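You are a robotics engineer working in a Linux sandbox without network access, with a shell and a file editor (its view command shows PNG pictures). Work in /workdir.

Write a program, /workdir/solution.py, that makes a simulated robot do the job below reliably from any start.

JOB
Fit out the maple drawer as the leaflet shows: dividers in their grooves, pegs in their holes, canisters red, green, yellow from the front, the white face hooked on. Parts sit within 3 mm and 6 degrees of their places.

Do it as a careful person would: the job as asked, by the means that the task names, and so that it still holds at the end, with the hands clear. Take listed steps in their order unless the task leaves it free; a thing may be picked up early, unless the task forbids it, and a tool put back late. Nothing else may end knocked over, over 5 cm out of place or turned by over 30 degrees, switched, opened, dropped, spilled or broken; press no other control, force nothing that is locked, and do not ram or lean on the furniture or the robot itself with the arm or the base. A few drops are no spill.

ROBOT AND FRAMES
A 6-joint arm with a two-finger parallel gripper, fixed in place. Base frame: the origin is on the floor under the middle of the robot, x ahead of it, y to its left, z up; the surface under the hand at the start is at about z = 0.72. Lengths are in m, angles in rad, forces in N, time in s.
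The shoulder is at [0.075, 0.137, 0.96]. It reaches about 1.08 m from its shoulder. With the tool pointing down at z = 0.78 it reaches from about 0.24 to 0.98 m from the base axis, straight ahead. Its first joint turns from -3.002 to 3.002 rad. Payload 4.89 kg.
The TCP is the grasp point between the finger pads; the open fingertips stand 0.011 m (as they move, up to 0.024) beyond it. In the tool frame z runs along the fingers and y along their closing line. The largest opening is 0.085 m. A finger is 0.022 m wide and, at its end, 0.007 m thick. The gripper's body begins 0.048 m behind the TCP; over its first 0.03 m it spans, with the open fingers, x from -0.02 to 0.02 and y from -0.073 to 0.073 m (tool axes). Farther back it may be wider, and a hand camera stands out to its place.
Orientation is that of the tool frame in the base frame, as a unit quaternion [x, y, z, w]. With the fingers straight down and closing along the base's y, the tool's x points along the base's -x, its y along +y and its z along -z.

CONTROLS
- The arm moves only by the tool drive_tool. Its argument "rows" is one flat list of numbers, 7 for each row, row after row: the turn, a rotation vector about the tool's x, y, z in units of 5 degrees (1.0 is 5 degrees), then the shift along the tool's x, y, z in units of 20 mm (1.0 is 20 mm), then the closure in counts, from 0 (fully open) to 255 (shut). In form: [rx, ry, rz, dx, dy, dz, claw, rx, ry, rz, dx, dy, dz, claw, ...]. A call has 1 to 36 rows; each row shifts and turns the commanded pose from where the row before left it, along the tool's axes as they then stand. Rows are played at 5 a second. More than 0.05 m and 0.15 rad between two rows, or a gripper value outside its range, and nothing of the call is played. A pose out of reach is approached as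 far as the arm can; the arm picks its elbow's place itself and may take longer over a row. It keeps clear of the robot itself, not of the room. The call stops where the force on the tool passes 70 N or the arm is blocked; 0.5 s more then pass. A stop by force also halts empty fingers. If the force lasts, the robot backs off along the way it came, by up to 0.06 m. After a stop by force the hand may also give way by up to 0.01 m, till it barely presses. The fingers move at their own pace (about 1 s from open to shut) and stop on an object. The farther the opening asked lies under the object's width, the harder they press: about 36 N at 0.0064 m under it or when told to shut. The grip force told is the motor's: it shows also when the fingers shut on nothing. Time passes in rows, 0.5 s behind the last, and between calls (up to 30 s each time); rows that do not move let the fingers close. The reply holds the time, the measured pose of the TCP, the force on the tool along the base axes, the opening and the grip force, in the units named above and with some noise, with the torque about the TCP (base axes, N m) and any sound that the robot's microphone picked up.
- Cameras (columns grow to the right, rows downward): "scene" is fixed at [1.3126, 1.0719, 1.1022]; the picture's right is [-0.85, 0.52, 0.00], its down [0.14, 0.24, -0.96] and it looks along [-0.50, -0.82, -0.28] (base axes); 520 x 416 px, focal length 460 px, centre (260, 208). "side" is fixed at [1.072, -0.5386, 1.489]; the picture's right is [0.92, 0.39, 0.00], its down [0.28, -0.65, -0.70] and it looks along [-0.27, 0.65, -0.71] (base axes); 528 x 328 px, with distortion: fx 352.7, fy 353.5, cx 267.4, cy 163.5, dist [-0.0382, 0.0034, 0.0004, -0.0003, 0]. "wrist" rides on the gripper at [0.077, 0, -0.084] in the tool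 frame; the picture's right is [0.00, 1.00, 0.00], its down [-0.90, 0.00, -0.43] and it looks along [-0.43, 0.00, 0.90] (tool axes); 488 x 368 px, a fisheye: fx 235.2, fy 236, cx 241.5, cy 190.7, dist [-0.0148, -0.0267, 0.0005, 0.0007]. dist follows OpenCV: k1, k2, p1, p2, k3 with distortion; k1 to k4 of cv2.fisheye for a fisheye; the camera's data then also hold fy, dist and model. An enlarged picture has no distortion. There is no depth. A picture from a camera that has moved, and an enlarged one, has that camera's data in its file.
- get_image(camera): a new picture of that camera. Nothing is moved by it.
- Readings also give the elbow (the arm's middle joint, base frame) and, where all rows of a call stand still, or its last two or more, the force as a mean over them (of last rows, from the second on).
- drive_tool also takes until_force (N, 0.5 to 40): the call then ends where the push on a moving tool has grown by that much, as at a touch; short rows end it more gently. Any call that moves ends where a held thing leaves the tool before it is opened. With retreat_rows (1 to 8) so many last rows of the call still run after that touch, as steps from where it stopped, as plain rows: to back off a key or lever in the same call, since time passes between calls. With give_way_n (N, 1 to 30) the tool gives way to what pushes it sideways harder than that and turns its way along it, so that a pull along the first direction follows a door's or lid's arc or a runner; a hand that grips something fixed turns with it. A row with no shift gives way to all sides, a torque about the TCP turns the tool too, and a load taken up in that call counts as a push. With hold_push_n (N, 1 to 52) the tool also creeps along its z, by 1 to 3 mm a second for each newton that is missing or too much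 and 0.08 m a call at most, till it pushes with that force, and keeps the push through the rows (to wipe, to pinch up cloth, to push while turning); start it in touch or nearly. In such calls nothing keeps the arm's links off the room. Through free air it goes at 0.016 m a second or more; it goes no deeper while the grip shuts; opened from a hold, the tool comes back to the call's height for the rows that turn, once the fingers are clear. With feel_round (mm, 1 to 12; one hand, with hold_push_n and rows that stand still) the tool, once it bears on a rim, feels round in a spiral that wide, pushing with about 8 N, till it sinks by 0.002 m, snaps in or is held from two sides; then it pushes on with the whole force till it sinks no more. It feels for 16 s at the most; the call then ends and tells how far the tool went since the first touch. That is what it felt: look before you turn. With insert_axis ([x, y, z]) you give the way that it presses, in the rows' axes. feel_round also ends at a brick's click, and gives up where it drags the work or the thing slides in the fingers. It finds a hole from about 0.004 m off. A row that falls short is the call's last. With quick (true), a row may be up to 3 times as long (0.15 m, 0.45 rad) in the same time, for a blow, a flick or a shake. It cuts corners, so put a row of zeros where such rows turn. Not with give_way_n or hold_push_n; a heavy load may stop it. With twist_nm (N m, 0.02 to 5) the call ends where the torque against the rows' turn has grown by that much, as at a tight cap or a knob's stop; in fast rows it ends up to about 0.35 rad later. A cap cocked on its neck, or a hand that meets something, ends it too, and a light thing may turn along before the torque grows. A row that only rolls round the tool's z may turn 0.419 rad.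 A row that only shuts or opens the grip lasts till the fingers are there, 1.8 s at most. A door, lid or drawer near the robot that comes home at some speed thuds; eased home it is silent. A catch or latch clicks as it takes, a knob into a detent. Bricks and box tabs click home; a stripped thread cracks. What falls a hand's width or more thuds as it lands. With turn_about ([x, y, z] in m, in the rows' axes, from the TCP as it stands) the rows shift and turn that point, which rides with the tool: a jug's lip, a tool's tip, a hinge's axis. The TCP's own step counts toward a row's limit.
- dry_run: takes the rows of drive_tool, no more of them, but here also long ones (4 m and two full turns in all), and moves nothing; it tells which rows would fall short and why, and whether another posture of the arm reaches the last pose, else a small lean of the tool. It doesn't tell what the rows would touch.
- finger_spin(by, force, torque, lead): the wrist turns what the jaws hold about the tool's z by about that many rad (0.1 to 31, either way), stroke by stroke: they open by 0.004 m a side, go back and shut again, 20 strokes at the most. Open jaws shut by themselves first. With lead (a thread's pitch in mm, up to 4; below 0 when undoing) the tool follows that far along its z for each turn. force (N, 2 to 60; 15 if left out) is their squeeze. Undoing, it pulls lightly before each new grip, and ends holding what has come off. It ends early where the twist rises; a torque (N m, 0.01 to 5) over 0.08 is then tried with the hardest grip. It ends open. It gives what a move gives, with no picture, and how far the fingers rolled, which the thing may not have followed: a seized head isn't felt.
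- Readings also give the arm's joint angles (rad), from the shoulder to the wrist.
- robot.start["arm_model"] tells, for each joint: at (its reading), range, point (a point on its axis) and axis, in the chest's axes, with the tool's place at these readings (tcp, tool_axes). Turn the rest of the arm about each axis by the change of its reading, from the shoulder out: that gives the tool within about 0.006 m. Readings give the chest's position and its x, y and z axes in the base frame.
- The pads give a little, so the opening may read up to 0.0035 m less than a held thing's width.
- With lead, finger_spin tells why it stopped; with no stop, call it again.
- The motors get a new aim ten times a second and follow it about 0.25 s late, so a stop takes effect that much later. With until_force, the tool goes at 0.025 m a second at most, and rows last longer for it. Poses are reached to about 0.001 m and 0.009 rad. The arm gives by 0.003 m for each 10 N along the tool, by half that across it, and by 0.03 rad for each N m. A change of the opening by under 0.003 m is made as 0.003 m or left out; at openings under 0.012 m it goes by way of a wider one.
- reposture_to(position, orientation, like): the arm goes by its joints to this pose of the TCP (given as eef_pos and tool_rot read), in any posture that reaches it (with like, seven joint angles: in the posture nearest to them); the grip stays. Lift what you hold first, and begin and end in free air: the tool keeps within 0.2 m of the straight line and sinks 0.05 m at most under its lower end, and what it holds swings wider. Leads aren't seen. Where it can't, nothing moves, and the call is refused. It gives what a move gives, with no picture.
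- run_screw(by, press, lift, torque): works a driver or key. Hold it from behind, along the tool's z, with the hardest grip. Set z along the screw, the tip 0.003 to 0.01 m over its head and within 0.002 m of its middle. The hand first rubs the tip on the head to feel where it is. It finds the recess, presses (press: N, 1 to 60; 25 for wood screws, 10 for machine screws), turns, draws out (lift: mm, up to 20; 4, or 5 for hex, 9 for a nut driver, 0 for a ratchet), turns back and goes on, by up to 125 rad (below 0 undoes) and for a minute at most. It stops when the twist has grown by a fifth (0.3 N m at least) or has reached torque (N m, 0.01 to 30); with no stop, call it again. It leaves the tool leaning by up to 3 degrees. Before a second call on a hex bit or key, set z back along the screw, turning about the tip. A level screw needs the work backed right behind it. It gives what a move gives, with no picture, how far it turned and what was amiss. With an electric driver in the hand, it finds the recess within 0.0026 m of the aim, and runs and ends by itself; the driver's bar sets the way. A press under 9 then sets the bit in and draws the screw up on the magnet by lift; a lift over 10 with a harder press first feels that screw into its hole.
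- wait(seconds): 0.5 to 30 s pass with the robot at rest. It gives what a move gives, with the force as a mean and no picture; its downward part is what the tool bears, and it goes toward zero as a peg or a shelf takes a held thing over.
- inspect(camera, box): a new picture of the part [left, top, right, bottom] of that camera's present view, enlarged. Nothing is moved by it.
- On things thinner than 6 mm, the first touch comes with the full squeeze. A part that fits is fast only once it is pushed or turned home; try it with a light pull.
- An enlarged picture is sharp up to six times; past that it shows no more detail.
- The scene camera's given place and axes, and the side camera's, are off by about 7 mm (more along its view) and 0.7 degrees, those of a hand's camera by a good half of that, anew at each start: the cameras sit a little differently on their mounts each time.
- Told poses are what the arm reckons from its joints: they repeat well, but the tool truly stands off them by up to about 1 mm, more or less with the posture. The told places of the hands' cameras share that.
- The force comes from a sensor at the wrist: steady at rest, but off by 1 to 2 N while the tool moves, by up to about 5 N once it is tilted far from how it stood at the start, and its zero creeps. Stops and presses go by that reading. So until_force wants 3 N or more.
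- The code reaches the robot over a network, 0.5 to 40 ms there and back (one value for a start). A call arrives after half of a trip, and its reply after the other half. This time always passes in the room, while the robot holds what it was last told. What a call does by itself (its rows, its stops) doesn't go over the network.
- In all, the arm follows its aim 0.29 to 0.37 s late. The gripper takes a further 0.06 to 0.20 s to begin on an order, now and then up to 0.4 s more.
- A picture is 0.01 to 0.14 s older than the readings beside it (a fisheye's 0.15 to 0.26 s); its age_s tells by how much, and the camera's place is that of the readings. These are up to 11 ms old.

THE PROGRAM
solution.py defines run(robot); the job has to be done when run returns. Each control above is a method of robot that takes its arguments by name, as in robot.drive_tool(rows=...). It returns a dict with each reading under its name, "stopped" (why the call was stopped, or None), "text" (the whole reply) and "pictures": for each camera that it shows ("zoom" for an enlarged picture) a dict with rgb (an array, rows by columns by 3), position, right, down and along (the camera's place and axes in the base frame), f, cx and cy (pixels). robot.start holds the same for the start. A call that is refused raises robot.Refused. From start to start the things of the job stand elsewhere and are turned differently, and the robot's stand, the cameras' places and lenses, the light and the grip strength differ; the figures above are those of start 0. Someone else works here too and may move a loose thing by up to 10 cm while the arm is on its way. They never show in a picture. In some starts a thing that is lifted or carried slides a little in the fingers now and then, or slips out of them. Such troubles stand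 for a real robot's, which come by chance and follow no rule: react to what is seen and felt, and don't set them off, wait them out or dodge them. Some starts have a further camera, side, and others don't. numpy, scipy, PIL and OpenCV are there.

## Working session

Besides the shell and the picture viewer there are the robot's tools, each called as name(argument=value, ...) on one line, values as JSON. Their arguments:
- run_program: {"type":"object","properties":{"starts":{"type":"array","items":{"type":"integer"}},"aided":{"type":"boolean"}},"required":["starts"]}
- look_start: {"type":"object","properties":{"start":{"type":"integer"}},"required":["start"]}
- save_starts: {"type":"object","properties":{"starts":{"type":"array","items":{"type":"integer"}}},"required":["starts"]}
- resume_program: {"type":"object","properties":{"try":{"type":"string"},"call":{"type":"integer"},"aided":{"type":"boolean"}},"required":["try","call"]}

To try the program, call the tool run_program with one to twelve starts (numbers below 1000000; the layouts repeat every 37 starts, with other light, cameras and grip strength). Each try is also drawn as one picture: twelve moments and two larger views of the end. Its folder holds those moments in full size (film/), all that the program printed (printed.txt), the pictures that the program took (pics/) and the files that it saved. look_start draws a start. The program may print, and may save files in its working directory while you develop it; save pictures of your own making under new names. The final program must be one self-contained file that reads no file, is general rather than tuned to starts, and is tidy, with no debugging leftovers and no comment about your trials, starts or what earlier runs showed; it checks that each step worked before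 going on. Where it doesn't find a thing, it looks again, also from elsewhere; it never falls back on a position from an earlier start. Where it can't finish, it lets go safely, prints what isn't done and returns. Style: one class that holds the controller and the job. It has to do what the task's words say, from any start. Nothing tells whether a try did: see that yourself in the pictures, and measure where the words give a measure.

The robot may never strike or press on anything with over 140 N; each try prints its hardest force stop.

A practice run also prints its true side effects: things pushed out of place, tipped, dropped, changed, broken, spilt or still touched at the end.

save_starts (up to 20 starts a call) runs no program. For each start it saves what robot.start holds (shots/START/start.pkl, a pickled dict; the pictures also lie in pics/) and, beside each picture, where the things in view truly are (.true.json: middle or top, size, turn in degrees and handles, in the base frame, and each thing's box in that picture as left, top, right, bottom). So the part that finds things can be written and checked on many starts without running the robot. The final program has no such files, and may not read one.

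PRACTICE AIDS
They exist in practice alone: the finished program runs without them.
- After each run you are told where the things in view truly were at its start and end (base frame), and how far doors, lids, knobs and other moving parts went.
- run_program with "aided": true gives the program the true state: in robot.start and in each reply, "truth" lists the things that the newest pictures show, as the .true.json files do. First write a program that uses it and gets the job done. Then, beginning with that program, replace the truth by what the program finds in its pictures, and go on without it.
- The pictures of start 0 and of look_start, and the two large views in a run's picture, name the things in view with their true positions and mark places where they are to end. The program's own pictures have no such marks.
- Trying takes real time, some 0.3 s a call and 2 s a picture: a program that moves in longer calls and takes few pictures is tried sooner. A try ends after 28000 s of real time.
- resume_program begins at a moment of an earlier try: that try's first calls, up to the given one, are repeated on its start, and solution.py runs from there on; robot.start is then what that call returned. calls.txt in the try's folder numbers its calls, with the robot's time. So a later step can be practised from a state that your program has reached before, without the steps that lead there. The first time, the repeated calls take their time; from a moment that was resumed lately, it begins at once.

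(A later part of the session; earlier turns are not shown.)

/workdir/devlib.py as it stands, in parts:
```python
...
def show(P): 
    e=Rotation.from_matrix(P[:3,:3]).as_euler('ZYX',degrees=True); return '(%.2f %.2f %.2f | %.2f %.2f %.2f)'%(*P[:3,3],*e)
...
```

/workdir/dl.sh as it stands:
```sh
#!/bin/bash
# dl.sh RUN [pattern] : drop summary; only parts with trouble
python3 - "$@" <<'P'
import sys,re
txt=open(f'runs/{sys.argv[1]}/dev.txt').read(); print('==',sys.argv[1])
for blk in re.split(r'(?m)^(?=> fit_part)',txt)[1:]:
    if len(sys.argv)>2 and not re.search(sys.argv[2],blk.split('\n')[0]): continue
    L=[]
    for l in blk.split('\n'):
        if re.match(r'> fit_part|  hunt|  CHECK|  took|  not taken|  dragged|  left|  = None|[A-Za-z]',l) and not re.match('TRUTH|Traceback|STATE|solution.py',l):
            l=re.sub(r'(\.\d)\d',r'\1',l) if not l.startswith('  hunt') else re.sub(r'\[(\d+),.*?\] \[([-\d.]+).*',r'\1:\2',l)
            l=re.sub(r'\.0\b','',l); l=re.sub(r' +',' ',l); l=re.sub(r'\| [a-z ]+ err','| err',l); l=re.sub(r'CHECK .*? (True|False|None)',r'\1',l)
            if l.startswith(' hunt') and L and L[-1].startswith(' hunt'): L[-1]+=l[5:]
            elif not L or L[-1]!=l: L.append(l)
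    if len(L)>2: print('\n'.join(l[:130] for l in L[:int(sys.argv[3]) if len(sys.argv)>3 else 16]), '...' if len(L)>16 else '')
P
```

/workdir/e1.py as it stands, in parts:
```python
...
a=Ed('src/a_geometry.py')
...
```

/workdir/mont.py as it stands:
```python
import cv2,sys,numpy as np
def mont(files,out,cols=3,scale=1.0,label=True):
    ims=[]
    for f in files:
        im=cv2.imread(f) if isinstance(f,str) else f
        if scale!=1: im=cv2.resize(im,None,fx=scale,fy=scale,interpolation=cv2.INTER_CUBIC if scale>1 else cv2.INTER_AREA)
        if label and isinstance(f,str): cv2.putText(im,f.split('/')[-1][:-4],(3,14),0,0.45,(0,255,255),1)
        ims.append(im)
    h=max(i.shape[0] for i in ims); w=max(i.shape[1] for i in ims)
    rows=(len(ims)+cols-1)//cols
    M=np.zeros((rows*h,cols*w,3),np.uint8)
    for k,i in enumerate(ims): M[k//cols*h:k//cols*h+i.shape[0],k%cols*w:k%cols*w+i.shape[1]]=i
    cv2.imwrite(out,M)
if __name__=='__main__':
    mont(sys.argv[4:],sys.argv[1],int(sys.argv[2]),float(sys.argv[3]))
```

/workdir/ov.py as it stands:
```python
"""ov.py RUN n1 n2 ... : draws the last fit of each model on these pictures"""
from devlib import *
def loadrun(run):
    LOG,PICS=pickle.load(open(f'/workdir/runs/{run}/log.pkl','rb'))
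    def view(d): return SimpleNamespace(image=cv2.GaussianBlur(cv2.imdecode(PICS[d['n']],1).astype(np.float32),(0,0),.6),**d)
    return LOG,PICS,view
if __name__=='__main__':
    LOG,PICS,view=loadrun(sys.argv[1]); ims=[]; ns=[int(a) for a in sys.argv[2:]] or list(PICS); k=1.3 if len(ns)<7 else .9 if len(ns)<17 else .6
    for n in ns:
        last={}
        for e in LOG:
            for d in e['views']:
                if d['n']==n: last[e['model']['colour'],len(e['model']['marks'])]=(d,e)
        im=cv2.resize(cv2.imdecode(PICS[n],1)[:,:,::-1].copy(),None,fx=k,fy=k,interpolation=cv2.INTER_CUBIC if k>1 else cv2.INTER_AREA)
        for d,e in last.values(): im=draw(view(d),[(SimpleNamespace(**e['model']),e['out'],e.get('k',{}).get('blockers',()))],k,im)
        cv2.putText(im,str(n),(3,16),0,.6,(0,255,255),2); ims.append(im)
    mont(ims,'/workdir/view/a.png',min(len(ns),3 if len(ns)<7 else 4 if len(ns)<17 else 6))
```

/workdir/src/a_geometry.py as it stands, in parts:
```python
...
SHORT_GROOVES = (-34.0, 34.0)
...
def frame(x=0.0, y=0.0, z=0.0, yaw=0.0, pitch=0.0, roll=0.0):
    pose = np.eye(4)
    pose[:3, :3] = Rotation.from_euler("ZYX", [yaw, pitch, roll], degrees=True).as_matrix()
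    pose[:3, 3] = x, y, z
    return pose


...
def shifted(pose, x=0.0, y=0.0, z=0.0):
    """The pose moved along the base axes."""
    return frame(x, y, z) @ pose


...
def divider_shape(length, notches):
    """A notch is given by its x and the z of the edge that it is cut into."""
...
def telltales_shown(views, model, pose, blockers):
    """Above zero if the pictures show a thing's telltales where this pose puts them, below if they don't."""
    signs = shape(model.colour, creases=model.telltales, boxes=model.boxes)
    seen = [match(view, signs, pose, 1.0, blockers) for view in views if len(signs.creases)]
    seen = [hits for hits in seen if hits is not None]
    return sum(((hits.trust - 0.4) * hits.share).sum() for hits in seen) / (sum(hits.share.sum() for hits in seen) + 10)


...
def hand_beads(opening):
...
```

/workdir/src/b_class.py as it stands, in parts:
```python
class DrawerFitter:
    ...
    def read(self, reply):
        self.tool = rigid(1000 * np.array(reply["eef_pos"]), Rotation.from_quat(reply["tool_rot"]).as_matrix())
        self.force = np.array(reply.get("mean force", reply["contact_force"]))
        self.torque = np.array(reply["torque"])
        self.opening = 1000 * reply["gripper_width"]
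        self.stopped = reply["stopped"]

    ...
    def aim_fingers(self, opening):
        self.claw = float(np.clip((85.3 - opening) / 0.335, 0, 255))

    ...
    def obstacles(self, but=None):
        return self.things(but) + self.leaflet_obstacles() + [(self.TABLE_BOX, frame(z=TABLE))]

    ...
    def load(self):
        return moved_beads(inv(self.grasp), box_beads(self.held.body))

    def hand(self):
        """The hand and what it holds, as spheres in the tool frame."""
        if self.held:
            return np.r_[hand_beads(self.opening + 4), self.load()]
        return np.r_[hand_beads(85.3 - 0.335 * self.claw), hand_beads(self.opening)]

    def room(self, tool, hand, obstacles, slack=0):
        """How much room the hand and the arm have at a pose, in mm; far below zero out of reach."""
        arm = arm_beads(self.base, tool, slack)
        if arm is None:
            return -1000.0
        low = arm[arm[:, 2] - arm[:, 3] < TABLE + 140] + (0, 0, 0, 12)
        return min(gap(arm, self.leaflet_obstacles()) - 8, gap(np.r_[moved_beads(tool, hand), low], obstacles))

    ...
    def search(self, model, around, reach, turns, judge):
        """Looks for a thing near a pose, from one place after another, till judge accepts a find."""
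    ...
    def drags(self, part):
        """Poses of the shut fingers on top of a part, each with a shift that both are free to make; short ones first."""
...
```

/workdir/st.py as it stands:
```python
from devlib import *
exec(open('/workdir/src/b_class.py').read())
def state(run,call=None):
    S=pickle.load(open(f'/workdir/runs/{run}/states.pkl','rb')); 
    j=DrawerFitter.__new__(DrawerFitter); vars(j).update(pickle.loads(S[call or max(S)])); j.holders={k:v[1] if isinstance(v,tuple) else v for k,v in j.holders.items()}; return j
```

```bash
cd /workdir && cat t21.py; ./dl.sh 030_start72 'divider' 30 | head -70; python3 t21.py 030_start72:36
```

```text
"""t21.py RUN:n ... : pictures of hunts with the found box"""
from st import *
from ov import loadrun
from t18 import wire
import functools
loadrun=functools.lru_cache(None)(loadrun)
def case(arg):
    run,n=arg.split(':'); run=run if '_' in run else '023_start'+run; n=int(n)
    LOG,PICS,view=loadrun(run); S=pickle.load(open(f'runs/{run}/states.pkl','rb'))
    e=[e for e in LOG if e['kind']=='hunt' and e['views'][0]['n']==n][0]
    k=max(k for k in S if k<n); j=state(run,k)
    import re
    name=re.findall(r'> find_strayed (.*) t\d+',open(f'runs/{run}/dev.txt').read().split('STATE %d\n'%k)[-1])[0]
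    return j,[p for p in j.parts if p.name==name][0],e,[view(d) for d in e['views']]
if __name__=='__main__':
  ims=[]
  for arg in sys.argv[1:]:
    j,p,e,vs=case(arg)
    for v in (vs[1],vs[2],vs[0])[:3 if len(sys.argv)<8 else 2]:
        im=(255*(v.image/255)**.7).astype(np.uint8)[:,:,::-1].copy(); wire(im,v,p.body,e['out'],(0,255,0))
        cv2.putText(im,arg,(3,20),0,.7,(0,255,255),2); ims.append(cv2.resize(im,(320,320),interpolation=cv2.INTER_AREA))
  mont(ims,'view/a.png',6)
== 030_start72
> fit_part long notched divider t0
 took cost 0 open 20 slant 0 grip (0 0 41|0 0 0) rest False
long notched divider: the long notched divider slipped out of the fingers
 hunt 28:0.34 36:0.5
 took cost 36 open 43 slant 6 grip (0 -16.9 48.2|0 0 28) rest False
long notched divider: the long notched divider did not go in
 left (451.4 -333.8 720|-19.9 0 0)
 = None q0.1 (-0.6 -2.7 -0|-1.7 -0 0)
 not taken cost 2 open 20 slant 0 grip (0 0 41|0 0 0) rest False
 hunt 62:0.35 70:0.27 78:0 86:0.26 94:1.13
 took cost 34 open 59 slant 16 grip (0 23.2 22.5|-180 0 90) rest (0 22.5 82|0 0 90)
 left (715.9 -53 802.2|-0.1 -0 90)
 took cost 56 open 43 slant 62 grip (0 16.9 48.2|0 0 -28) rest False 
> fit_part first plain divider t265
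 = None q0.2 (1 0.1 0|0.2 0 -0)
 not taken cost 0 open 20 slant 0 grip (0 0 41|0 0 0) rest False
 = None q0.1 (-0.1 0 -0|-0 -0 0)
 not taken cost 0 open 20 slant 0 grip (0 0 41|0 0 0) rest False
 hunt 148:0.05 156:1.6
 took cost 13 open 59 slant 1 grip (-0 21.4 22.5|0 0 -90) rest (0 22.5 82|0 0 90)
 left (715.8 -53.5 802.2|-0.1 -0 90)
 took cost 55 open 43 slant 62 grip (0 -16.9 48.2|0 0 28) rest False 
> fit_part back short divider t407
 took cost 3 open 20 slant 0 grip (-22 0 41|0 0 0) rest False
back short divider: the back short divider did not go in
 left (711.4 -178.5 720|70.1 0 0)
 took cost 7 open 20 slant 0 grip (-22 0 41|0 0 0) rest False
back short divider: the back short divider did not go in
 left (711.4 -178.5 720|70.3 0 0)
 took cost 10 open 20 slant 0 grip (-22 0 46|0 0 0) rest False
back short divider: the back short divider did not go in
 left (711.4 -178.5 720|70.4 0 0)
 took cost 10 open 20 slant 0 grip (-22 0 41|0 0 0) rest False
back short divider: the back short divider did not go in
 left (711.4 -178.5 720|70.7 0 0)
 took cost 10 open 20 slant 0 grip (-22 0 51|0 0 0) rest False
back short divider: the back short divider did not go in
 left (691.4 -218.5 720|91.4 0 0)
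 took cost 9 open 20 slant 0 grip (-22 0 46|0 0 0) rest False
back short divider: the back short divider did not go in
 left (551.4 -18.5 720|91.6 0 0)
 took cost 22 open 20 slant 0 grip (-22 0 58|0 0 0) rest False
back short divider: the back short divider did not go in
 left (551.4 -18.5 720|91.6 0 0)
Not done: back short divider, front short divider, peg 1, peg 2, peg 3, peg 4, peg 5, peg 6, red canister, green canister, yellow  ...
```

View /workdir/view/a.png

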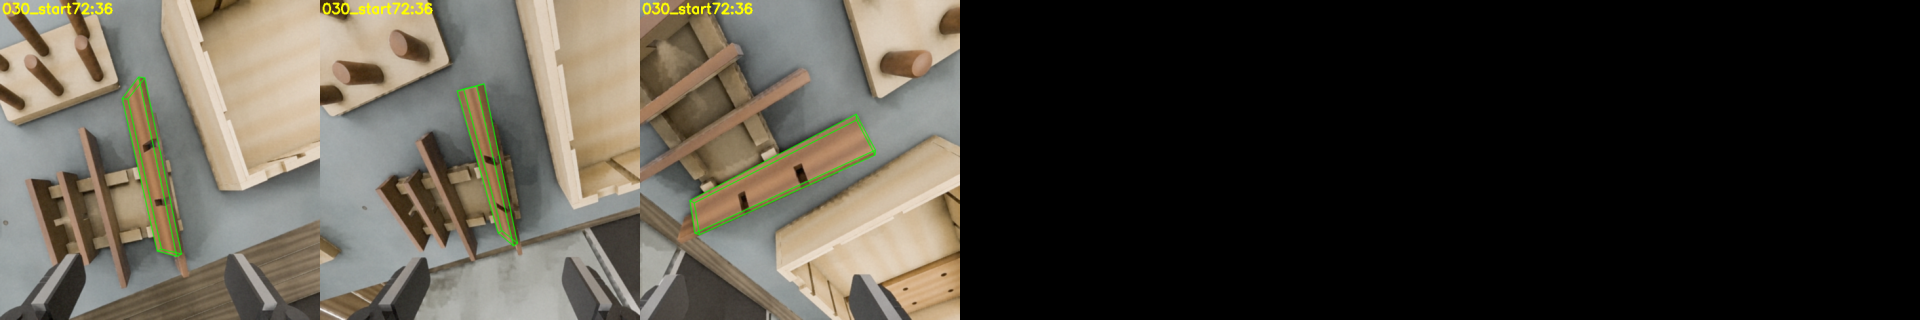

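```bash
cd /workdir && awk '/> fit_part second plain/,0' runs/030_start77/dev.txt | grep -vE '^    (fit|scan)' | cut -c1-190 | head -120
```

```text
> fit_part second plain divider t149
> take second plain divider t149
  #90 t151.6 10r [ 934.5 -217.5  811.7] F [0.27, 0.16, 0.41] T [-0.03, 0.02, -0.01] w19.6 
> check_place second plain divider t152
  = 0.36136093677869896 q0.93 (-0.01 0.01 -0.00|0.01 0.00 -0.00)
  #92 t152.9 2r [ 934.8 -216.4  796.7] F [-0.4, 0.1, 0.5] T [-0.02, -0.06, -0.02] w19.6 
  #93 t155.1 7r until_force=5 [ 934.5 -216.5  766.3] F [-0.2, 0.2, 0.1] T [-0.03, -0.03, 0.0] w19.6 
  #94 t156.4 1r [ 934.5 -216.5  766.3] F [-0.08, 0.21, 0.24] T [-0.04, -0.02, 0.01] w8.0 
  #95 t157.9 4r [ 934.6 -216.5  800.8] F [-0.32, 0.28, -0.33] T [0.03, -0.03, -0.02] w8.0 
  took cost 1 open 20 slant 0 grip (0.00 0.00 41.00|0.00 0.00 0.00) rest False
> put_in second plain divider t158
> level second plain divider t158
  #96 t159.6 7r [865.1 -75.6 862.7] F [-0.1, -0.2, -0.1] T [0.03, -0.02, -0.01] w0.0 stopped in row 6: the held thing left the tool; the commanded pose is 
second plain divider: the second plain divider slipped out of the fingers
> locate second plain divider t160
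STATE 96
> find_strayed second plain divider t160
  #97 t161.0 3r [865.4 -75.6 889.6] F [-0.29, 0.49, 0.48] T [-0.04, -0.02, -0.02] w0.0 
  #98 t163.7 10r [ 868.6 -162.8  955.8] F [0.4, -0.31, -0.21] T [0.03, 0.06, -0.01] w84.7 
  #100 t167.1 13r [ 914.3 -144.9  957. ] F [-0.22, 0.39, 0.42] T [0.01, 0.02, -0.02] w84.7 
  #102 t168.9 5r [ 854.5 -117.   955.7] F [-0.33, -0.63, 0.47] T [0.09, -0.02, 0.02] w84.7 
  #104 t172.3 13r [894.3 -90.7 955.5] F [-0.89, 0.58, 0.5] T [-0.06, -0.11, 0.05] w84.7 
  hunt [99, 101, 103, 105] [1.29, 1.27, 1.27, 1.23] (890.64 -124.78 736.34|179.99 4.64 62.70) 4s
> study second plain divider t172
  #106 t181.8 23r [ 879.7 -120.3  909.2] F [-0.02, 0.01, -0.04] T [-0.01, -0.03, -0.04] w84.7 
  #108 t185.2 13r [ 919.6 -120.2  906.8] F [-0.5, 0.48, 0.16] T [-0.05, -0.09, -0.02] w84.7 
  #110 t187.0 5r [872.8 -98.8 909.6] F [-0.73, -0.29, 0.62] T [0.03, -0.05, 0.0] w84.7 
  #112 t190.3 13r [890.7 -86.5 909.6] F [-0.63, 0.38, 0.72] T [-0.04, -0.05, 0.03] w84.7 
  hunt [107, 109, 111, 113] [1.13, 1.13, 1.13, 1.13] (890.43 -124.70 737.11|-179.96 4.81 64.75) 4s
  flip q0.92 (890.44 -124.71 737.11|-179.96 4.81 64.76)
STATE 113
> make_room second plain divider t190
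> drag second plain divider t190
  #114 t222.9 27r [ 889.1 -104.4  805.1] F [0.37, 0.07, -0.02] T [-0.02, 0.03, 0.0] w0.0 
  #115 t226.3 13r until_force=3 [ 889.2 -104.7  769. ] F [0.0, 0.2, 0.6] T [-0.02, -0.01, -0.01] w0.0 
  #116 t227.6 3r [ 889.1 -104.8  766. ] F [-0.06, 0.15, 0.47] T [-0.01, -0.02, -0.01] w0.0 
  #117 t229.5 6r until_force=15 [ 870.7 -104.   765.8] F [0.0, 0.37, -0.03] T [-0.05, 0.01, 0.0] w0.0 
  #118 t230.4 1r until_force=3 [ 870.6 -104.1  768.5] F [0.0, 0.2, -0.4] T [-0.02, 0.0, -0.01] w0.0 
  #119 t231.8 3r [ 870.7 -104.1  766.1] F [0.05, 0.53, 0.16] T [-0.07, 0.03, -0.01] w0.0 
  #120 t233.7 6r until_force=15 [ 852.3 -104.7  766.6] F [-0.18, 0.19, 0.12] T [-0.02, -0.01, -0.01] w0.0 
  #121 t234.6 1r until_force=3 [ 852.2 -104.4  768.8] F [-0.3, 0.2, -0.2] T [0.0, -0.05, -0.01] w0.0 
  #122 t235.9 3r [ 852.1 -104.6  766.6] F [-0.21, 0.25, 0.01] T [-0.01, -0.02, -0.02] w0.0 
  #123 t237.9 6r until_force=15 [ 833.1 -104.4  765.9] F [0.09, 0.3, 0.2] T [-0.01, 0.02, -0.01] w0.0 
  #124 t238.8 1r until_force=3 [ 833.2 -104.5  768.4] F [0.0, 0.8, -0.1] T [-0.1, 0.01, -0.01] w0.0 
  #125 t240.1 3r [ 833.3 -104.3  766.8] F [0.14, 0.37, 0.48] T [-0.05, 0.04, 0.0] w0.0 
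  #126 t242.1 6r until_force=15 [ 814.8 -104.6  766.2] F [0.12, 0.34, 0.28] T [-0.04, 0.02, 0.0] w0.0 
  #127 t243.0 1r until_force=3 [ 814.6 -104.5  768.8] F [0.0, 0.2, 0.0] T [-0.01, 0.0, -0.01] w0.0 
  #128 t244.3 3r [ 814.8 -104.5  766.1] F [-0.06, 0.2, 0.22] T [0.03, -0.01, -0.01] w0.0 
  #129 t246.2 6r until_force=15 [ 796.  -104.5  766.3] F [0.37, 0.29, 0.26] T [-0.01, 0.06, 0.0] w0.0 
  #130 t247.1 1r until_force=3 [ 795.9 -104.6  768.3] F [0.0, 0.0, 0.0] T [0.01, 0.01, -0.01] w0.0 
  #131 t248.5 3r [ 796.1 -104.6  766. ] F [0.11, 0.14, -0.01] T [0.01, 0.0, -0.01] w0.0 
  #132 t250.4 6r until_force=15 [ 777.3 -104.5  766.4] F [0.08, 0.59, 0.26] T [-0.09, 0.02, 0.0] w0.0 
  #133 t251.3 1r until_force=3 [ 777.4 -104.5  768.3] F [-0.2, 0.2, 0.1] T [-0.02, -0.03, -0.01] w0.0 
  #134 t252.7 3r [ 777.3 -104.5  766.6] F [0.19, 0.14, 0.34] T [-0.02, 0.05, 0.0] w0.0 
  #135 t254.6 6r until_force=15 [ 759.3 -104.1  766.5] F [0.31, 0.18, 0.02] T [0.02, 0.05, -0.01] w0.0 
  #136 t255.5 1r until_force=3 [ 759.2 -103.9  768.5] F [0.1, 0.2, 0.2] T [-0.02, 0.0, -0.01] w0.0 
  #137 t256.8 3r [ 759.4 -103.8  766.5] F [-0.28, 0.44, 0.12] T [-0.03, -0.02, 0.0] w0.0 
  #138 t258.7 6r until_force=15 [ 740.5 -104.3  766.5] F [0.48, 0.47, 0.18] T [-0.07, 0.07, 0.0] w0.0 
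  #139 t260.5 5r [ 740.3 -104.2  790.9] F [-0.16, 0.3, 0.13] T [-0.05, -0.02, -0.02] w0.0 
  dragged (889.62 -104.35 780.05|-98.55 0.00 -180.00) [-150.    0.]
> locate second plain divider t260
STATE 139
> find_strayed second plain divider t260
  #140 t262.2 5r [ 740.5 -104.1  890.6] F [-0.16, 0.13, 0.42] T [-0.03, 0.02, -0.02] w0.0 
  #141 t264.1 6r [ 777.9 -157.7  955.6] F [0.31, -0.06, -0.33] T [0.04, -0.04, -0.03] w84.7 
  #143 t267.5 13r [ 844.  -143.8  953.4] F [-0.16, 0.3, 0.17] T [0.0, -0.05, -0.02] w84.7 
  #145 t269.5 6r [ 763.2 -110.6  955.4] F [-0.56, -0.26, 0.66] T [-0.01, -0.07, 0.01] w84.7 
  #147 t272.6 12r [803.8 -84.8 955. ] F [-0.52, 0.29, 0.6] T [-0.01, 0.01, 0.03] w84.7 
  hunt [142, 144, 146, 148] [1.09, 1.09, 1.08, 1.08] (890.97 -82.63 733.42|0.20 -5.12 85.26) 4s
> study second plain divider t273
  #149 t281.7 23r [ 880.6 -120.4  898.1] F [0.02, -0.09, -0.23] T [0.02, -0.05, -0.03] w84.7 
  #151 t285.1 13r [ 921.1 -120.   895.5] F [-0.48, 0.13, 0.05] T [0.02, -0.08, -0.01] w84.7 
  #153 t286.8 5r [874.  -99.7 898.3] F [-0.2, -0.55, 0.63] T [0.07, -0.01, 0.03] w84.7 
  #155 t290.2 13r [891.9 -87.4 898. ] F [-0.47, 0.53, 0.98] T [-0.05, -0.04, 0.04] w84.7 
  hunt [150, 152, 154, 156] [1.16, 1.15, 1.15, 1.09] (890.34 -128.11 736.87|179.94 5.41 93.63) 4s
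  flip q0.88 (890.66 -83.20 734.01|179.93 5.41 -86.31)
STATE 156
> make_room second plain divider t290
> drag second plain divider t290
second plain divider: there is no clear way for the arm
STATE 156
> make_room second plain divider t290
> drag second plain divider t290
second plain divider: there is no clear way for the arm
STATE 156
> make_room second plain divider t290
> drag second plain divider t290
second plain divider: there is no clear way for the arm
STATE 156
> make_room second plain divider t290
> drag second plain divider t290
second plain divider: there is no clear way for the arm
STATE 156
> make_room second plain divider t290
> drag second plain divider t290
second plain divider: there is no clear way for the arm
STATE 156
> make_room second plain divider t290
> drag second plain divider t290
second plain divider: there is no clear way for the arm
  #157 t321.9 5r [892.3 -87.  997.8] F [-0.58, 0.3, 0.78] T [-0.01, 0.02, 0.04] w0.0 
Not done: second plain divider, back short divider, front short divider, peg 1, peg 2, peg 3, peg 4, peg 5, peg 6, red canister, green canister, yellow canister, white face
```

```bash
cd /workdir && export OMP_NUM_THREADS=1 OPENBLAS_NUM_THREADS=1 && python3 t21.py 030_start77:107 030_start77:150 && cat > t34.py <<'E'
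from st import *
j=state('030_start77',156); p=j.dividers[2]
D=list(j.drags(p)); print(len(D))
j.aim_fingers(0)
for t,s in D[:12]:
    g=shifted(t,z=25); print(show(t),s,j.room(g,j.hand(),j.obstacles()),j.room(g,hand_beads(0),j.obstacles()), j.opening)
E
python3 t34.py
```

```text
7
(885.92 -110.22 764.65 | -125.41 14.80 -177.53) [15. -0.] -9.865460043833224 10.292830106994558 84.7
(885.92 -110.22 764.65 | -125.41 14.80 -177.53) [-15.   0.] -9.865460043833224 10.292830106994558 84.7
(885.92 -110.22 764.65 | -125.41 14.80 -177.53) [-35.     0.01] -9.865460043833224 10.292830106994558 84.7
(885.92 -110.22 764.65 | -125.41 14.80 -177.53) [35.   -0.01] -9.865460043833224 10.292830106994558 84.7
(885.92 -110.22 764.65 | -125.41 14.80 -177.53) [-70.     0.01] -9.865460043833224 10.292830106994558 84.7
(885.92 -110.22 764.65 | -125.41 14.80 -177.53) [-110.      0.02] -9.865460043833224 10.292830106994558 84.7
(885.92 -110.22 764.65 | -125.41 14.80 -177.53) [-150.      0.02] -9.865460043833224 10.292830106994558 84.7
```

View /workdir/view/a.png

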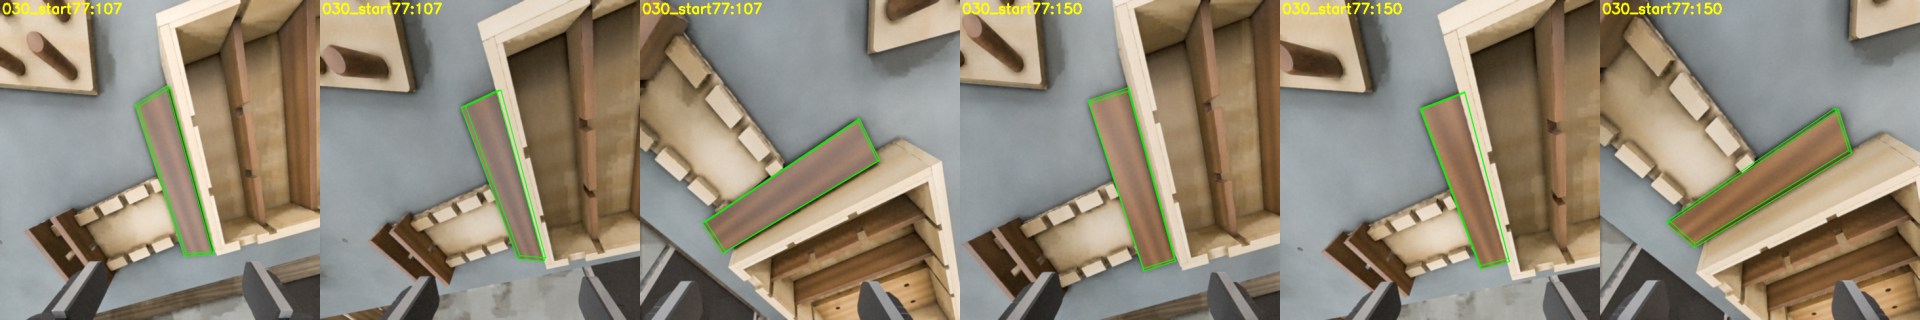

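```bash
cd /workdir && awk '/> fit_part front short/,/> fit_part peg 1/' runs/030_start79/dev.txt | grep -vE '^    (scan)' | cut -c1-175 | head -150
```

```text
> fit_part front short divider t176
> take front short divider t176
  #108 t179.3 12r [ 830.1 -337.9  812.8] F [-0.1, -0.18, -0.35] T [-0.08, -0.07, 0.02] w20.0 
> check_place front short divider t179
    fit walnut [109] q0.84 (851.17 -333.06 725.29|15.67 0.09 0.00) d (2.32 -0.45 -0.50|-0.84 0.09 0.00)
    fit walnut [109] q0.85 (851.41 -333.00 725.10|15.63 0.11 -0.00) d (0.25 -0.01 -0.20|-0.04 0.03 -0.00)
    fit walnut [109] q0.84 (851.17 -333.06 725.31|15.66 0.09 0.00) d (-0.41 -0.95 -0.48|0.20 0.09 0.00)
    fit walnut [109] q0.86 (851.41 -333.01 725.10|15.63 0.11 -0.00) d (0.24 -0.01 -0.20|-0.03 0.03 -0.00)
  = 1.186504737896508 q0.86 (0.24 -0.01 -0.20|-0.03 0.03 -0.00)
  #110 t180.6 2r [ 830.4 -339.   797.4] F [0.0, -0.2, -0.1] T [0.01, 0.0, 0.03] w20.0 
  #111 t182.7 7r until_force=5 [ 830.7 -339.1  766.3] F [-0.1, 0.1, -0.7] T [-0.02, -0.02, 0.02] w20.0 
  #112 t184.0 1r [ 830.6 -339.1  766.2] F [-0.39, 0.18, -0.32] T [-0.03, -0.07, 0.02] w8.1 
  #113 t185.5 4r [ 830.5 -339.2  801.5] F [-0.36, 0.12, -0.8] T [-0.04, -0.03, -0.01] w8.1 
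  took cost 3 open 20 slant 0 grip (-22.00 0.00 41.00|0.00 0.00 0.00) rest False
> put_in front short divider t186
> level front short divider t186
  #114 t189.9 17r [663.1 -27.3 876. ] F [3.48, -3.95, 23.97] T [-0.19, -0.37, -0.07] w8.1 
    fit maple [115] q0.77 (766.45 80.44 720.13|-0.78 0.01 0.05) d (0.04 -0.11 0.00|-0.67 0.00 -0.00)
  #116 t190.8 1r [662.5 -24.7 859.3] F [11.8, -3.8, 25.5] T [-0.2, -0.78, -0.12] w8.1 
  #117 t194.3 14r hold_push_n=13 [658.7 -24.1 859.4] F [7.66, -2.44, 13.95] T [-0.01, -0.45, -0.12] w8.1 
  #118 t195.7 3r [657.2 -23.2 872.6] F [3.14, -0.02, -1.61] T [-0.01, -0.27, -0.08] w8.1 
  grasp (-21.66 -0.29 41.15|0.00 0.00 0.00) drawer (766.45 80.44 720.13|-0.78 0.01 0.05) False held (656.51 -1.13 831.67|89.67 -0.57 0.73)
> level front short divider t196
  #119 t196.9 3r [659.  -25.6 864.4] F [-0.23, -0.17, -0.51] T [-0.01, -0.04, 0.03] w8.1 
    fit maple [120] q0.60 (769.30 80.12 720.13|-2.21 0.01 0.05) d (2.86 -0.28 0.00|-1.43 0.00 -0.00)
  #121 t197.9 1r [658.9 -23.6 859.5] F [-1.7, -1.5, 6.3] T [0.0, 0.05, 0.04] w8.1 
  #122 t201.4 14r hold_push_n=13 [659.6 -23.9 859.2] F [-1.95, -2.31, 11.86] T [-0.04, 0.04, 0.04] w8.1 
  #123 t202.7 3r [659.3 -23.3 873.6] F [-0.44, -0.08, -0.67] T [0.03, 0.02, 0.01] w8.1 
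  grasp (-21.66 -0.29 41.15|0.00 0.00 0.00) drawer (769.30 80.12 720.13|-2.21 0.01 0.05) False held (659.46 -1.58 832.48|87.73 -0.07 0.57)
> level front short divider t203
  #124 t204.0 3r [659.2 -23.  864.6] F [-0.15, -0.19, -0.39] T [-0.05, 0.01, 0.03] w8.1 
    fit maple [125] q0.46 (769.60 80.22 720.13|-2.37 0.01 0.05) d (0.29 0.11 0.00|-0.16 0.00 -0.00)
> search_drawer t204
  #126 t205.6 4r [659.1 -23.3 924.4] F [-0.65, -0.09, -0.54] T [0.01, -0.02, 0.01] w8.1 
  #127 t208.9 13r [ 773.2   79.8 1018. ] F [-0.47, 0.0, -0.52] T [0.02, -0.09, 0.01] w8.1 
    fit maple [128] q0.99 (756.17 81.41 720.13|-2.24 -0.00 0.00) d (0.62 0.07 0.00|0.32 -0.00 0.00)
    fit maple [128] q0.54 (756.63 93.51 720.13|-2.24 -0.00 0.00) d (-0.16 -0.38 0.00|0.70 -0.00 0.00)
    fit maple [128] q0.47 (757.15 106.74 720.13|-2.23 -0.00 -0.00) d (-0.83 -2.16 0.00|-0.40 -0.00 -0.00)
front short divider: the drawer had to be looked for again
> put_in front short divider t209
> level front short divider t209
  #129 t213.2 15r [648.3 -18.7 875.6] F [-1.16, 7.49, 27.05] T [-0.17, 0.01, -0.01] w8.1 
    fit maple [130] q0.99 (756.70 80.72 720.13|-2.22 -0.00 0.00) d (0.56 -0.67 0.00|0.02 -0.00 -0.00)
  #131 t214.3 1r [648.9 -22.  870.5] F [-2.0, 1.6, 4.3] T [-0.05, 0.07, -0.03] w8.1 stopped in row 1: the force on the tool passed its limit at 70 N (the 
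  #132 t217.8 14r hold_push_n=13 [649.6 -21.8 870.7] F [-3.01, 0.78, 11.8] T [-0.07, 0.17, 0.01] w8.1 
  #133 t219.1 3r [649.6 -21.8 884.5] F [-0.33, -0.01, -0.68] T [-0.01, -0.01, 0.01] w8.1 
  grasp (-21.66 -0.29 41.15|0.00 0.00 0.00) drawer (756.70 80.72 720.13|-2.22 -0.00 0.00) False held (650.39 -0.32 843.26|87.89 0.24 -0.41)
> level front short divider t219
  #134 t220.4 3r [646.7 -21.4 870.4] F [-2.38, 1.05, 11.89] T [-0.13, 0.18, 0.0] w8.1 
    fit maple [135] q0.89 (757.27 80.41 720.13|-2.26 -0.00 0.00) d (0.58 -0.29 0.00|-0.04 -0.00 0.00)
  #136 t221.4 1r [648.1 -21.4 870.3] F [-9.3, 4.6, 43.4] T [-0.07, 0.52, -0.05] w8.1 
  #137 t224.9 14r hold_push_n=13 [648.  -21.7 870.4] F [-2.92, 1.69, 15.37] T [-0.14, 0.09, -0.01] w8.1 
  #138 t226.2 3r [647.3 -22.7 884.7] F [-0.24, 0.19, -0.65] T [0.01, -0.01, 0.0] w8.1 
  grasp (-21.66 -0.29 41.15|0.00 0.00 0.00) drawer (757.27 80.41 720.13|-2.26 -0.00 0.00) False held (647.92 -0.87 843.64|87.73 -0.24 -0.08)
> level front short divider t226
  #139 t227.4 3r [647.9 -21.7 870.5] F [-2.92, 1.5, 12.24] T [-0.09, 0.09, -0.02] w8.1 
    fit maple [140] q0.96 (756.85 80.44 720.13|-2.26 -0.00 0.00) d (-0.42 0.01 0.00|0.01 -0.00 0.00)
  #141 t228.4 1r [647.7 -21.7 870.4] F [-5.9, 4.4, 43.3] T [-0.07, 0.33, -0.03] w8.1 
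  #142 t231.9 14r hold_push_n=13 [647.7 -21.9 870.5] F [-1.55, 1.42, 15.47] T [-0.13, -0.02, 0.02] w8.1 
  #143 t233.2 3r [647.3 -22.1 884.9] F [-0.51, 0.19, -0.58] T [0.01, -0.05, 0.02] w8.1 
  grasp (-21.66 -0.29 41.15|0.00 0.00 0.00) drawer (756.85 80.44 720.13|-2.26 -0.00 0.00) False held (647.69 -0.38 843.78|87.73 -0.08 0.24)
> level front short divider t233
  #144 t234.5 3r [646.6 -21.8 870.5] F [-2.85, 1.13, 12.81] T [-0.1, 0.23, 0.01] w8.1 
    fit maple [145] q0.95 (757.44 80.42 720.13|-2.27 -0.00 0.00) d (0.59 0.01 0.00|-0.01 -0.00 -0.00)
  #146 t235.5 1r [647.4 -22.2 870.5] F [-10.2, 5.3, 44.3] T [-0.12, 0.69, -0.02] w8.1 
  #147 t239.0 14r hold_push_n=13 [647.2 -22.4 870.6] F [-3.27, 1.32, 15.53] T [-0.12, 0.13, 0.0] w8.1 
  #148 t240.3 3r [647.5 -22.1 885.2] F [-0.41, -0.02, -0.82] T [-0.03, -0.04, 0.0] w8.1 
  grasp (-21.66 -0.29 41.15|0.00 0.00 0.00) drawer (757.44 80.42 720.13|-2.27 -0.00 0.00) False held (648.30 -0.16 844.20|87.57 -0.41 -0.23)
> level front short divider t240
  #149 t241.6 3r [647.3 -22.4 870.3] F [-3.09, 1.09, 12.31] T [-0.02, 0.22, 0.01] w8.1 
    fit maple [150] q0.95 (756.74 80.31 720.13|-2.22 -0.00 0.00) d (-0.69 -0.13 0.00|0.05 -0.00 0.00)
  #151 t242.5 1r [647.4 -22.5 870.2] F [-8.5, 3.6, 44.0] T [-0.09, 0.53, -0.12] w8.1 
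  #152 t246.0 14r hold_push_n=13 [647.5 -22.7 870.3] F [-3.23, 1.06, 15.54] T [-0.13, 0.25, 0.01] w8.1 
  #153 t247.3 3r [647.3 -22.7 885. ] F [-0.52, 0.08, -0.78] T [0.01, -0.06, 0.0] w8.1 
  grasp (-21.66 -0.29 41.15|0.00 0.00 0.00) drawer (756.74 80.31 720.13|-2.22 -0.00 0.00) False held (647.62 -1.04 843.85|88.06 0.00 0.16)
front short divider: the front short divider did not go in
> set_down front short divider t247
  #154 t249.5 7r [ 583.7 -112.2  792.3] F [-5.11, 4.39, 26.93] T [-0.09, 0.3, -0.03] w8.1 
  #155 t250.6 12r until_force=4 [ 583.7 -112.3  792.5] F [-0.3, 0.7, 2.1] T [0.0, -0.04, 0.02] w8.1 stopped in row 2: the force on the tool changed by as much as was aske
> let_go front short divider t251
  #156 t251.9 1r [ 584.1 -112.3  792.9] F [-0.39, 0.55, 3.17] T [-0.02, -0.04, 0.03] w23.5 
  #157 t253.4 4r [ 583.9 -112.1  838. ] F [-0.56, 0.2, -0.69] T [-0.02, -0.06, 0.01] w23.5 
  left (583.23 -91.33 720.00|88.06 0.00 0.00)
> take front short divider t253
  #158 t259.3 26r [583.8 -69.5 823.2] F [-0.44, -0.38, -0.26] T [0.06, -0.03, 0.02] w19.7 
> check_place front short divider t259
    fit walnut [159] q0.09 (591.45 -81.50 720.02|-85.09 -0.00 -0.00) d (2.72 0.48 0.02|-0.18 -0.00 -0.00)
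    fit walnut [159] q0.25 (585.81 -71.28 720.02|-92.96 -0.00 -0.00) d (-0.66 -4.75 -0.00|-7.87 0.00 -0.00)
    fit walnut [159] q0.16 (584.96 -87.53 720.00|-92.97 0.00 0.00) d (-3.86 1.60 -0.00|-1.02 0.00 0.00)
    fit walnut [159] q0.25 (585.89 -69.57 720.00|-92.99 0.00 0.00) d (2.02 -0.00 0.00|-0.02 -0.00 0.00)
  = None q0.25 (2.02 -0.00 0.00|-0.02 -0.00 0.00)
  not taken cost 16 open 20 slant 0 grip (-22.00 0.00 58.00|0.00 0.00 0.00) rest False
> locate front short divider t259
STATE 159
> find_strayed front short divider t259
  #160 t261.0 4r [583.3 -69.3 889.7] F [-0.69, 0.2, -0.17] T [0.0, -0.05, 0.0] w19.7 
  #161 t266.1 22r [ 560.3 -124.1  954.6] F [-1.12, 0.71, -0.85] T [-0.09, -0.13, -0.04] w84.5 
  #163 t269.5 13r [ 646.2 -114.7  947. ] F [0.3, -0.49, 0.18] T [0.07, -0.03, 0.03] w84.5 
  #165 t271.5 6r [544.9 -78.2 954.4] F [-1.21, 0.36, -0.27] T [-0.05, -0.14, 0.01] w84.5 
  #167 t274.8 13r [586.1 -51.3 954.3] F [-0.5, -0.45, -0.1] T [0.08, -0.08, 0.04] w84.5 
  hunt [162, 164, 166, 168] [1.46, 1.46, 1.34, 1.3] (593.75 -33.02 724.07|-92.97 0.62 90.35) 4s
> study front short divider t275
  #169 t284.0 23r [569.4 -35.5 856.1] F [-0.91, 0.69, -0.4] T [-0.11, -0.16, -0.03] w84.5 
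  #171 t287.3 13r [631.7 -47.4 840.6] F [0.35, -0.75, 0.04] T [0.11, 0.02, 0.02] w84.5 
  #173 t289.3 6r [580.5 -32.  856.3] F [-0.54, 0.01, -0.02] T [-0.03, -0.04, 0.0] w84.5 
  #175 t292.7 13r [570.4 -27.9 856.5] F [-0.14, -0.6, -0.22] T [0.1, 0.0, 0.02] w84.5 
  hunt [170, 172, 174, 176] [1.28, 1.28, 1.27, 1.21] (593.55 -34.02 723.59|-92.82 1.79 89.01) 4s
  flip q0.80 (548.61 -31.78 724.37|-92.85 1.68 -91.08)
STATE 176
> make_room front short divider t293
> drag front short divider t293
  #177 t307.5 14r [577.1 -32.9 777.2] F [0.84, -0.67, 0.04] T [0.1, 0.11, 0.02] w0.0 
  #178 t310.3 13r until_force=3 [577.4 -33.1 753. ] F [0.9, -0.9, 0.6] T [0.14, 0.1, 0.02] w0.0 stopped in row 11: the force on the tool changed by as much as was ask
  #179 t311.6 3r [577.4 -33.1 752.9] F [-0.6, -0.39, 5.52] T [0.16, 0.13, 0.03] w0.0 
  #180 t313.4 6r until_force=15 [589.1 -45.2 753.1] F [-1.3, 1.33, 5.19] T [0.11, 0.05, 0.04] w0.0 
  #181 t315.1 6r until_force=15 [599.2 -57.1 753. ] F [-0.8, 0.53, 6.69] T [0.12, 0.14, 0.01] w0.0 stopped in row 6: the force on the tool changed by as much as was aske
  #182 t316.8 5r [599.3 -57.2 778.1] F [0.54, -0.43, -0.34] T [0.08, 0.11, 0.02] w0.0 
  dragged (577.55 -32.88 752.26|176.15 -14.97 -179.00) [ 24. -26.]
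> locate front short divider t317
STATE 182
> find_strayed front short divider t317
  #183 t318.6 5r [599.6 -57.1 890.1] F [0.21, -0.4, 0.11] T [0.05, 0.1, 0.02] w0.0 
  #184 t321.6 12r [530.3 -67.3 955.1] F [-1.06, 0.76, -0.77] T [-0.04, -0.11, -0.03] w84.5 
  #186 t325.0 13r [614.8 -48.1 947.5] F [0.41, -0.45, -0.24] T [0.07, 0.06, 0.02] w84.5 
  #188 t327.2 7r [509.5 -22.2 954.3] F [-1.3, 0.48, -0.65] T [-0.14, -0.16, -0.02] w84.5 
  #190 t330.5 13r [547.2   8.  954.8] F [-0.53, -0.18, -0.4] T [0.05, -0.09, 0.03] w84.5 
  hunt [185, 187, 189, 191] [1.4, 1.39, 1.38, 1.37] (615.24 -57.65 722.89|-97.00 -0.24 87.89) 3s
> study front short divider t330
  #192 t338.7 22r [591.3 -58.6 856.3] F [-1.17, 0.84, -0.93] T [-0.14, -0.15, -0.04] w84.5 
  #194 t342.1 13r [653.7 -72.  840.2] F [0.48, -0.49, 0.0] T [0.06, 0.08, 0.03] w84.5 
  #196 t344.2 7r [589.6 -54.4 856.5] F [-1.14, 0.62, -0.3] T [-0.11, -0.19, -0.01] w84.5 
  #198 t347.6 13r [593.  -51.6 855.8] F [-0.34, -0.35, -0.6] T [0.02, 0.02, 0.02] w84.5 
  hunt [193, 195, 197, 199] [1.43, 1.43, 1.43, 1.19] (615.27 -57.83 723.13|-96.83 -0.00 89.70) 3s
  flip q0.91 (570.59 -52.50 723.36|83.20 -0.03 90.31)
STATE 199
> make_room front short divider t348
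> drag front short divider t348
  #200 t356.2 15r [593.  -55.5 776.9] F [-0.09, 0.22, -0.47] T [-0.02, -0.06, 0.02] w0.0 
  #201 t359.1 13r until_force=3 [593.3 -55.4 751. ] F [-0.4, -0.3, 0.2] T [0.05, -0.07, 0.03] w0.0 stopped in row 12: the force on the tool changed by as much as was ask
  #202 t360.3 3r [593.3 -55.4 751. ] F [-1.34, 0.32, 4.92] T [0.01, -0.01, 0.02] w0.0 
  #203 t362.0 5r until_force=15 [607.8 -55.6 751.1] F [-3.61, -0.35, 7.59] T [0.0, 0.01, 0.04] w0.0 
  #204 t363.7 5r [607.4 -55.2 773.7] F [-0.48, 0.12, -0.91] T [-0.13, -0.06, 0.0] w0.0 
  dragged (592.94 -55.17 752.25|174.13 0.00 180.00) [15. -1.]
> locate front short divider t364
STATE 204
> find_strayed front short divider t364
  #205 t365.4 5r [608.3 -55.7 889.2] F [-1.03, 0.31, -0.32] T [0.01, -0.07, 0.0] w0.0 
  #206 t368.3 11r [551.3 -86.9 955.2] F [-1.07, 0.97, -0.75] T [-0.06, -0.07, -0.02] w84.8 
  #208 t371.7 13r [636.4 -71.3 947.1] F [0.33, -0.28, -0.2] T [0.0, 0.09, 0.05] w84.8 
  #210 t373.9 7r [532.  -41.8 955.3] F [-1.0, 0.47, -0.89] T [-0.08, -0.1, -0.01] w84.8 
```

```bash
cd /workdir && export OMP_NUM_THREADS=1 OPENBLAS_NUM_THREADS=1 && cat > pv.py <<'E'
"""pv.py RUN n... : raw pictures of a dev run"""
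import pickle,sys,cv2
from mont import mont
LOG,PICS=pickle.load(open(f'runs/{sys.argv[1]}/log.pkl','rb'))
ims=[]
for n in sys.argv[2:]:
    im=cv2.resize(cv2.imdecode(PICS[int(n)],1),(400,400),interpolation=cv2.INTER_AREA); cv2.putText(im,n,(3,20),0,.7,(0,255,255),2); ims.append(im)
mont(ims,'view/a.png',min(len(ims),5))
E
python3 pv.py 030_start79 90 115 120 130 150; grep -n "" runs/030_start79/calls.txt | sed -n 112,116p; ls runs/030_start79/film | head -20
```

```text
112:112 184.0 s drive_tool
113:113 185.5 s drive_tool
114:114 189.9 s drive_tool
115:115 189.9 s inspect
116:116 190.8 s drive_tool
00_0s.png
01_38s.png
02_65s.png
03_102s.png
04_144s.png
05_185s.png
06_259s.png
07_325s.png
08_453s.png
09_624s.png
10_695s.png
11_810s.pngTraceback (most recent call last):
  File "/workdir/pv.py", line 7, in <module>
    im=cv2.resize(cv2.imdecode(PICS[int(n)],1),(400,400),interpolation=cv2.INTER_AREA); cv2.putText(im,n,(3,20),0,.7,(0,255,255),2); ims.append(im)
                               ~~~~^^^^^^^^
KeyError: 90
```

View /workdir/view/a.png

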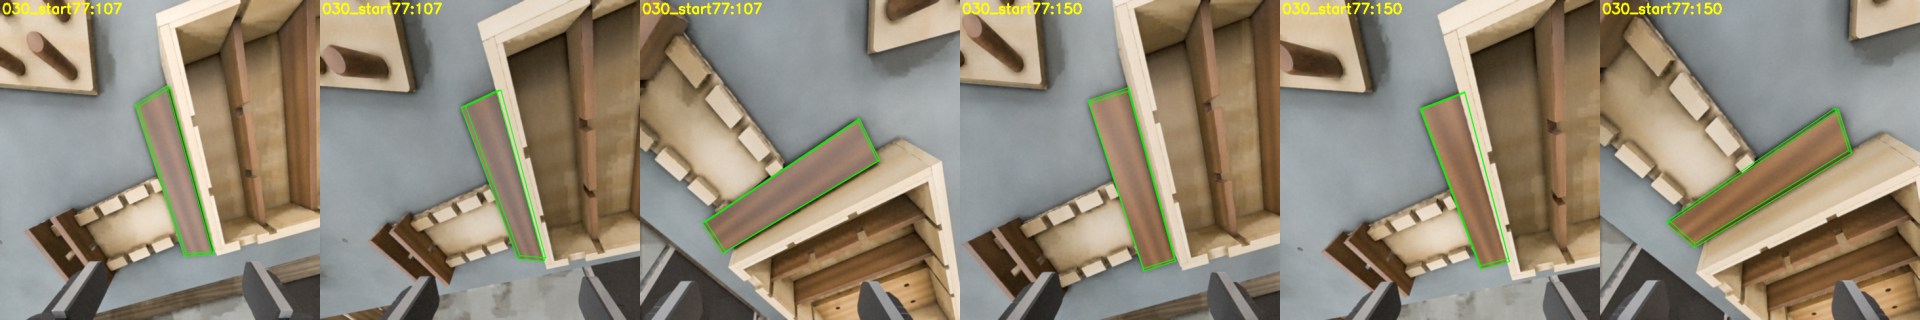

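```bash
cd /workdir && python3 pv.py 030_start79 115 120 130 150; awk '/> fit_part back short/,/> sight/' runs/030_start79/dev.txt | grep -E '#|fit maple' | cut -c1-150
```

```text
  #85 t139.6 13r [ 819.9 -299.   812.4] F [-0.18, -0.15, -0.46] T [0.03, -0.13, 0.03] w19.7 
  #87 t140.9 2r [ 820.3 -300.4  796.5] F [-0.3, -0.2, -0.6] T [0.02, -0.03, 0.03] w19.7 
  #88 t143.0 7r until_force=5 [ 820.2 -300.3  765.6] F [-0.7, -0.1, -0.5] T [0.01, -0.08, 0.02] w19.7 
  #89 t144.5 1r [ 820.2 -300.4  765.6] F [-0.44, 0.15, -0.04] T [-0.03, -0.08, 0.03] w8.1 
  #90 t145.9 4r [ 820.5 -300.4  800.5] F [-0.37, -0.06, -0.69] T [0.05, -0.01, -0.02] w8.1 
  #91 t150.3 17r [659.7 -25.6 862.8] F [-0.06, -0.12, -0.49] T [-0.05, -0.09, 0.03] w8.1 
    fit maple [92] q0.88 (766.38 80.48 720.13|-0.05 0.01 0.06) d (1.02 -0.33 0.00|-0.02 -0.00 -0.00)
  #93 t151.2 1r [660.5 -26.3 855.4] F [-0.5, 0.4, -0.1] T [-0.08, -0.06, 0.03] w8.1 
  #94 t154.7 14r hold_push_n=13 [661.  -26.3 838.1] F [-2.61, 0.55, 9.48] T [-0.01, 0.05, 0.05] w8.1 
  #95 t156.0 3r [660.3 -25.8 852.4] F [-0.6, -0.16, -0.79] T [0.0, -0.01, 0.01] w8.1 
  #96 t158.4 8r [732.4 -67.3 853.4] F [-0.1, -0.39, -0.67] T [0.07, -0.11, 0.01] w8.1 
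```

View /workdir/view/a.png

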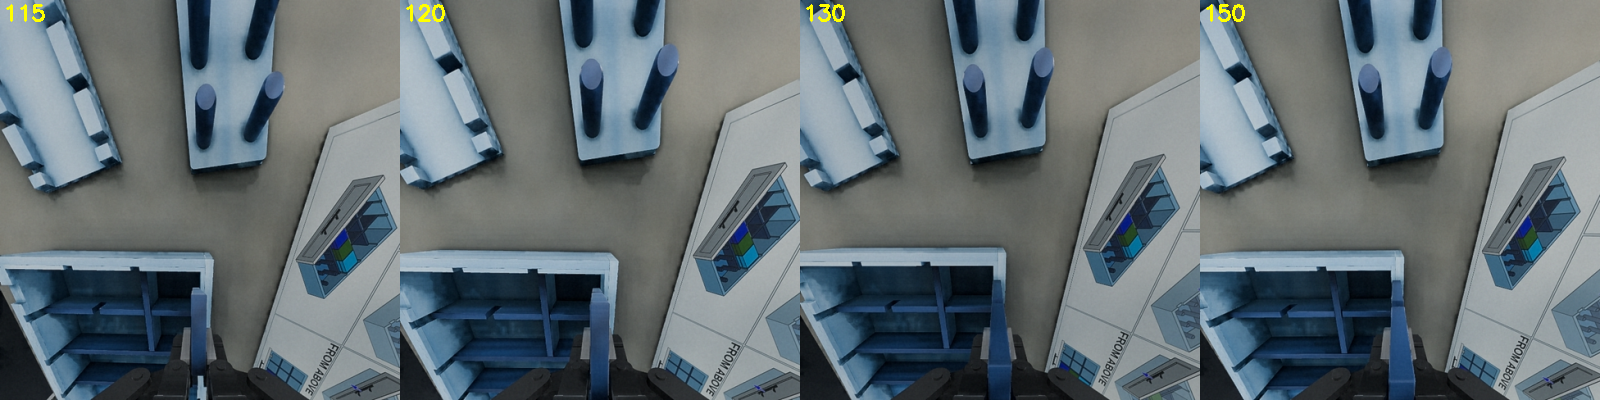

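```bash
cd /workdir && export OMP_NUM_THREADS=1 OPENBLAS_NUM_THREADS=1 && sed -i 's/cv2.imdecode(PICS\[int(n)\],1)/cv2.imdecode(PICS[int(n)],1)[:,:,::-1]/' pv.py && cat > t35.py <<'E'
from st import *
import glob,re
N=divider_shape(207,[(x,45) for x in SHORT_GROOVES])
for f in sorted(glob.glob('runs/0[123]*_*/log.pkl')):
    if int(f[5:8])<17: continue
    try: LOG,PICS=pickle.load(open(f,'rb'))
    except Exception: continue
    txt=open(f[:-7]+'dev.txt').read()
    for e in LOG:
        if e['kind']=='flip' and e['model']['colour']=='walnut' and np.ptp(e['model']['cloud'][:,0])>200 and e['quality']>.4:
            V=[SimpleNamespace(**v,image=cv2.GaussianBlur(cv2.imdecode(PICS[v['n']],1).astype(np.float32),(0,0),.6)) for v in e['views']]
            P=e['out']; s=[telltales_shown(V,N,Q,e['k']['blockers']) for Q in (P,P@frame(z=45,roll=180))]
            m=re.search(r'hunt \[%d,.*\n.*\n  CHECK.*\| (.*) err'%V[0].n,txt)
            print(f[5:-8],V[0].n,'notched' if len(e['model']['telltales']) else 'plain  ','%.2f %.2f'%tuple(s),'up %.1f'%P[2,2],'q%.2f'%e['quality'],m[1] if m else '')
E
python3 t35.py
```

```text
Traceback (most recent call last):
  File "/workdir/t35.py", line 8, in <module>
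    txt=open(f[:-7]+'dev.txt').read()
        ~~~~^^^^^^^^^^^^^^^^^^
FileNotFoundError: [Errno 2] No such file or directory: 'runs/017_start18/dev.txt'
```

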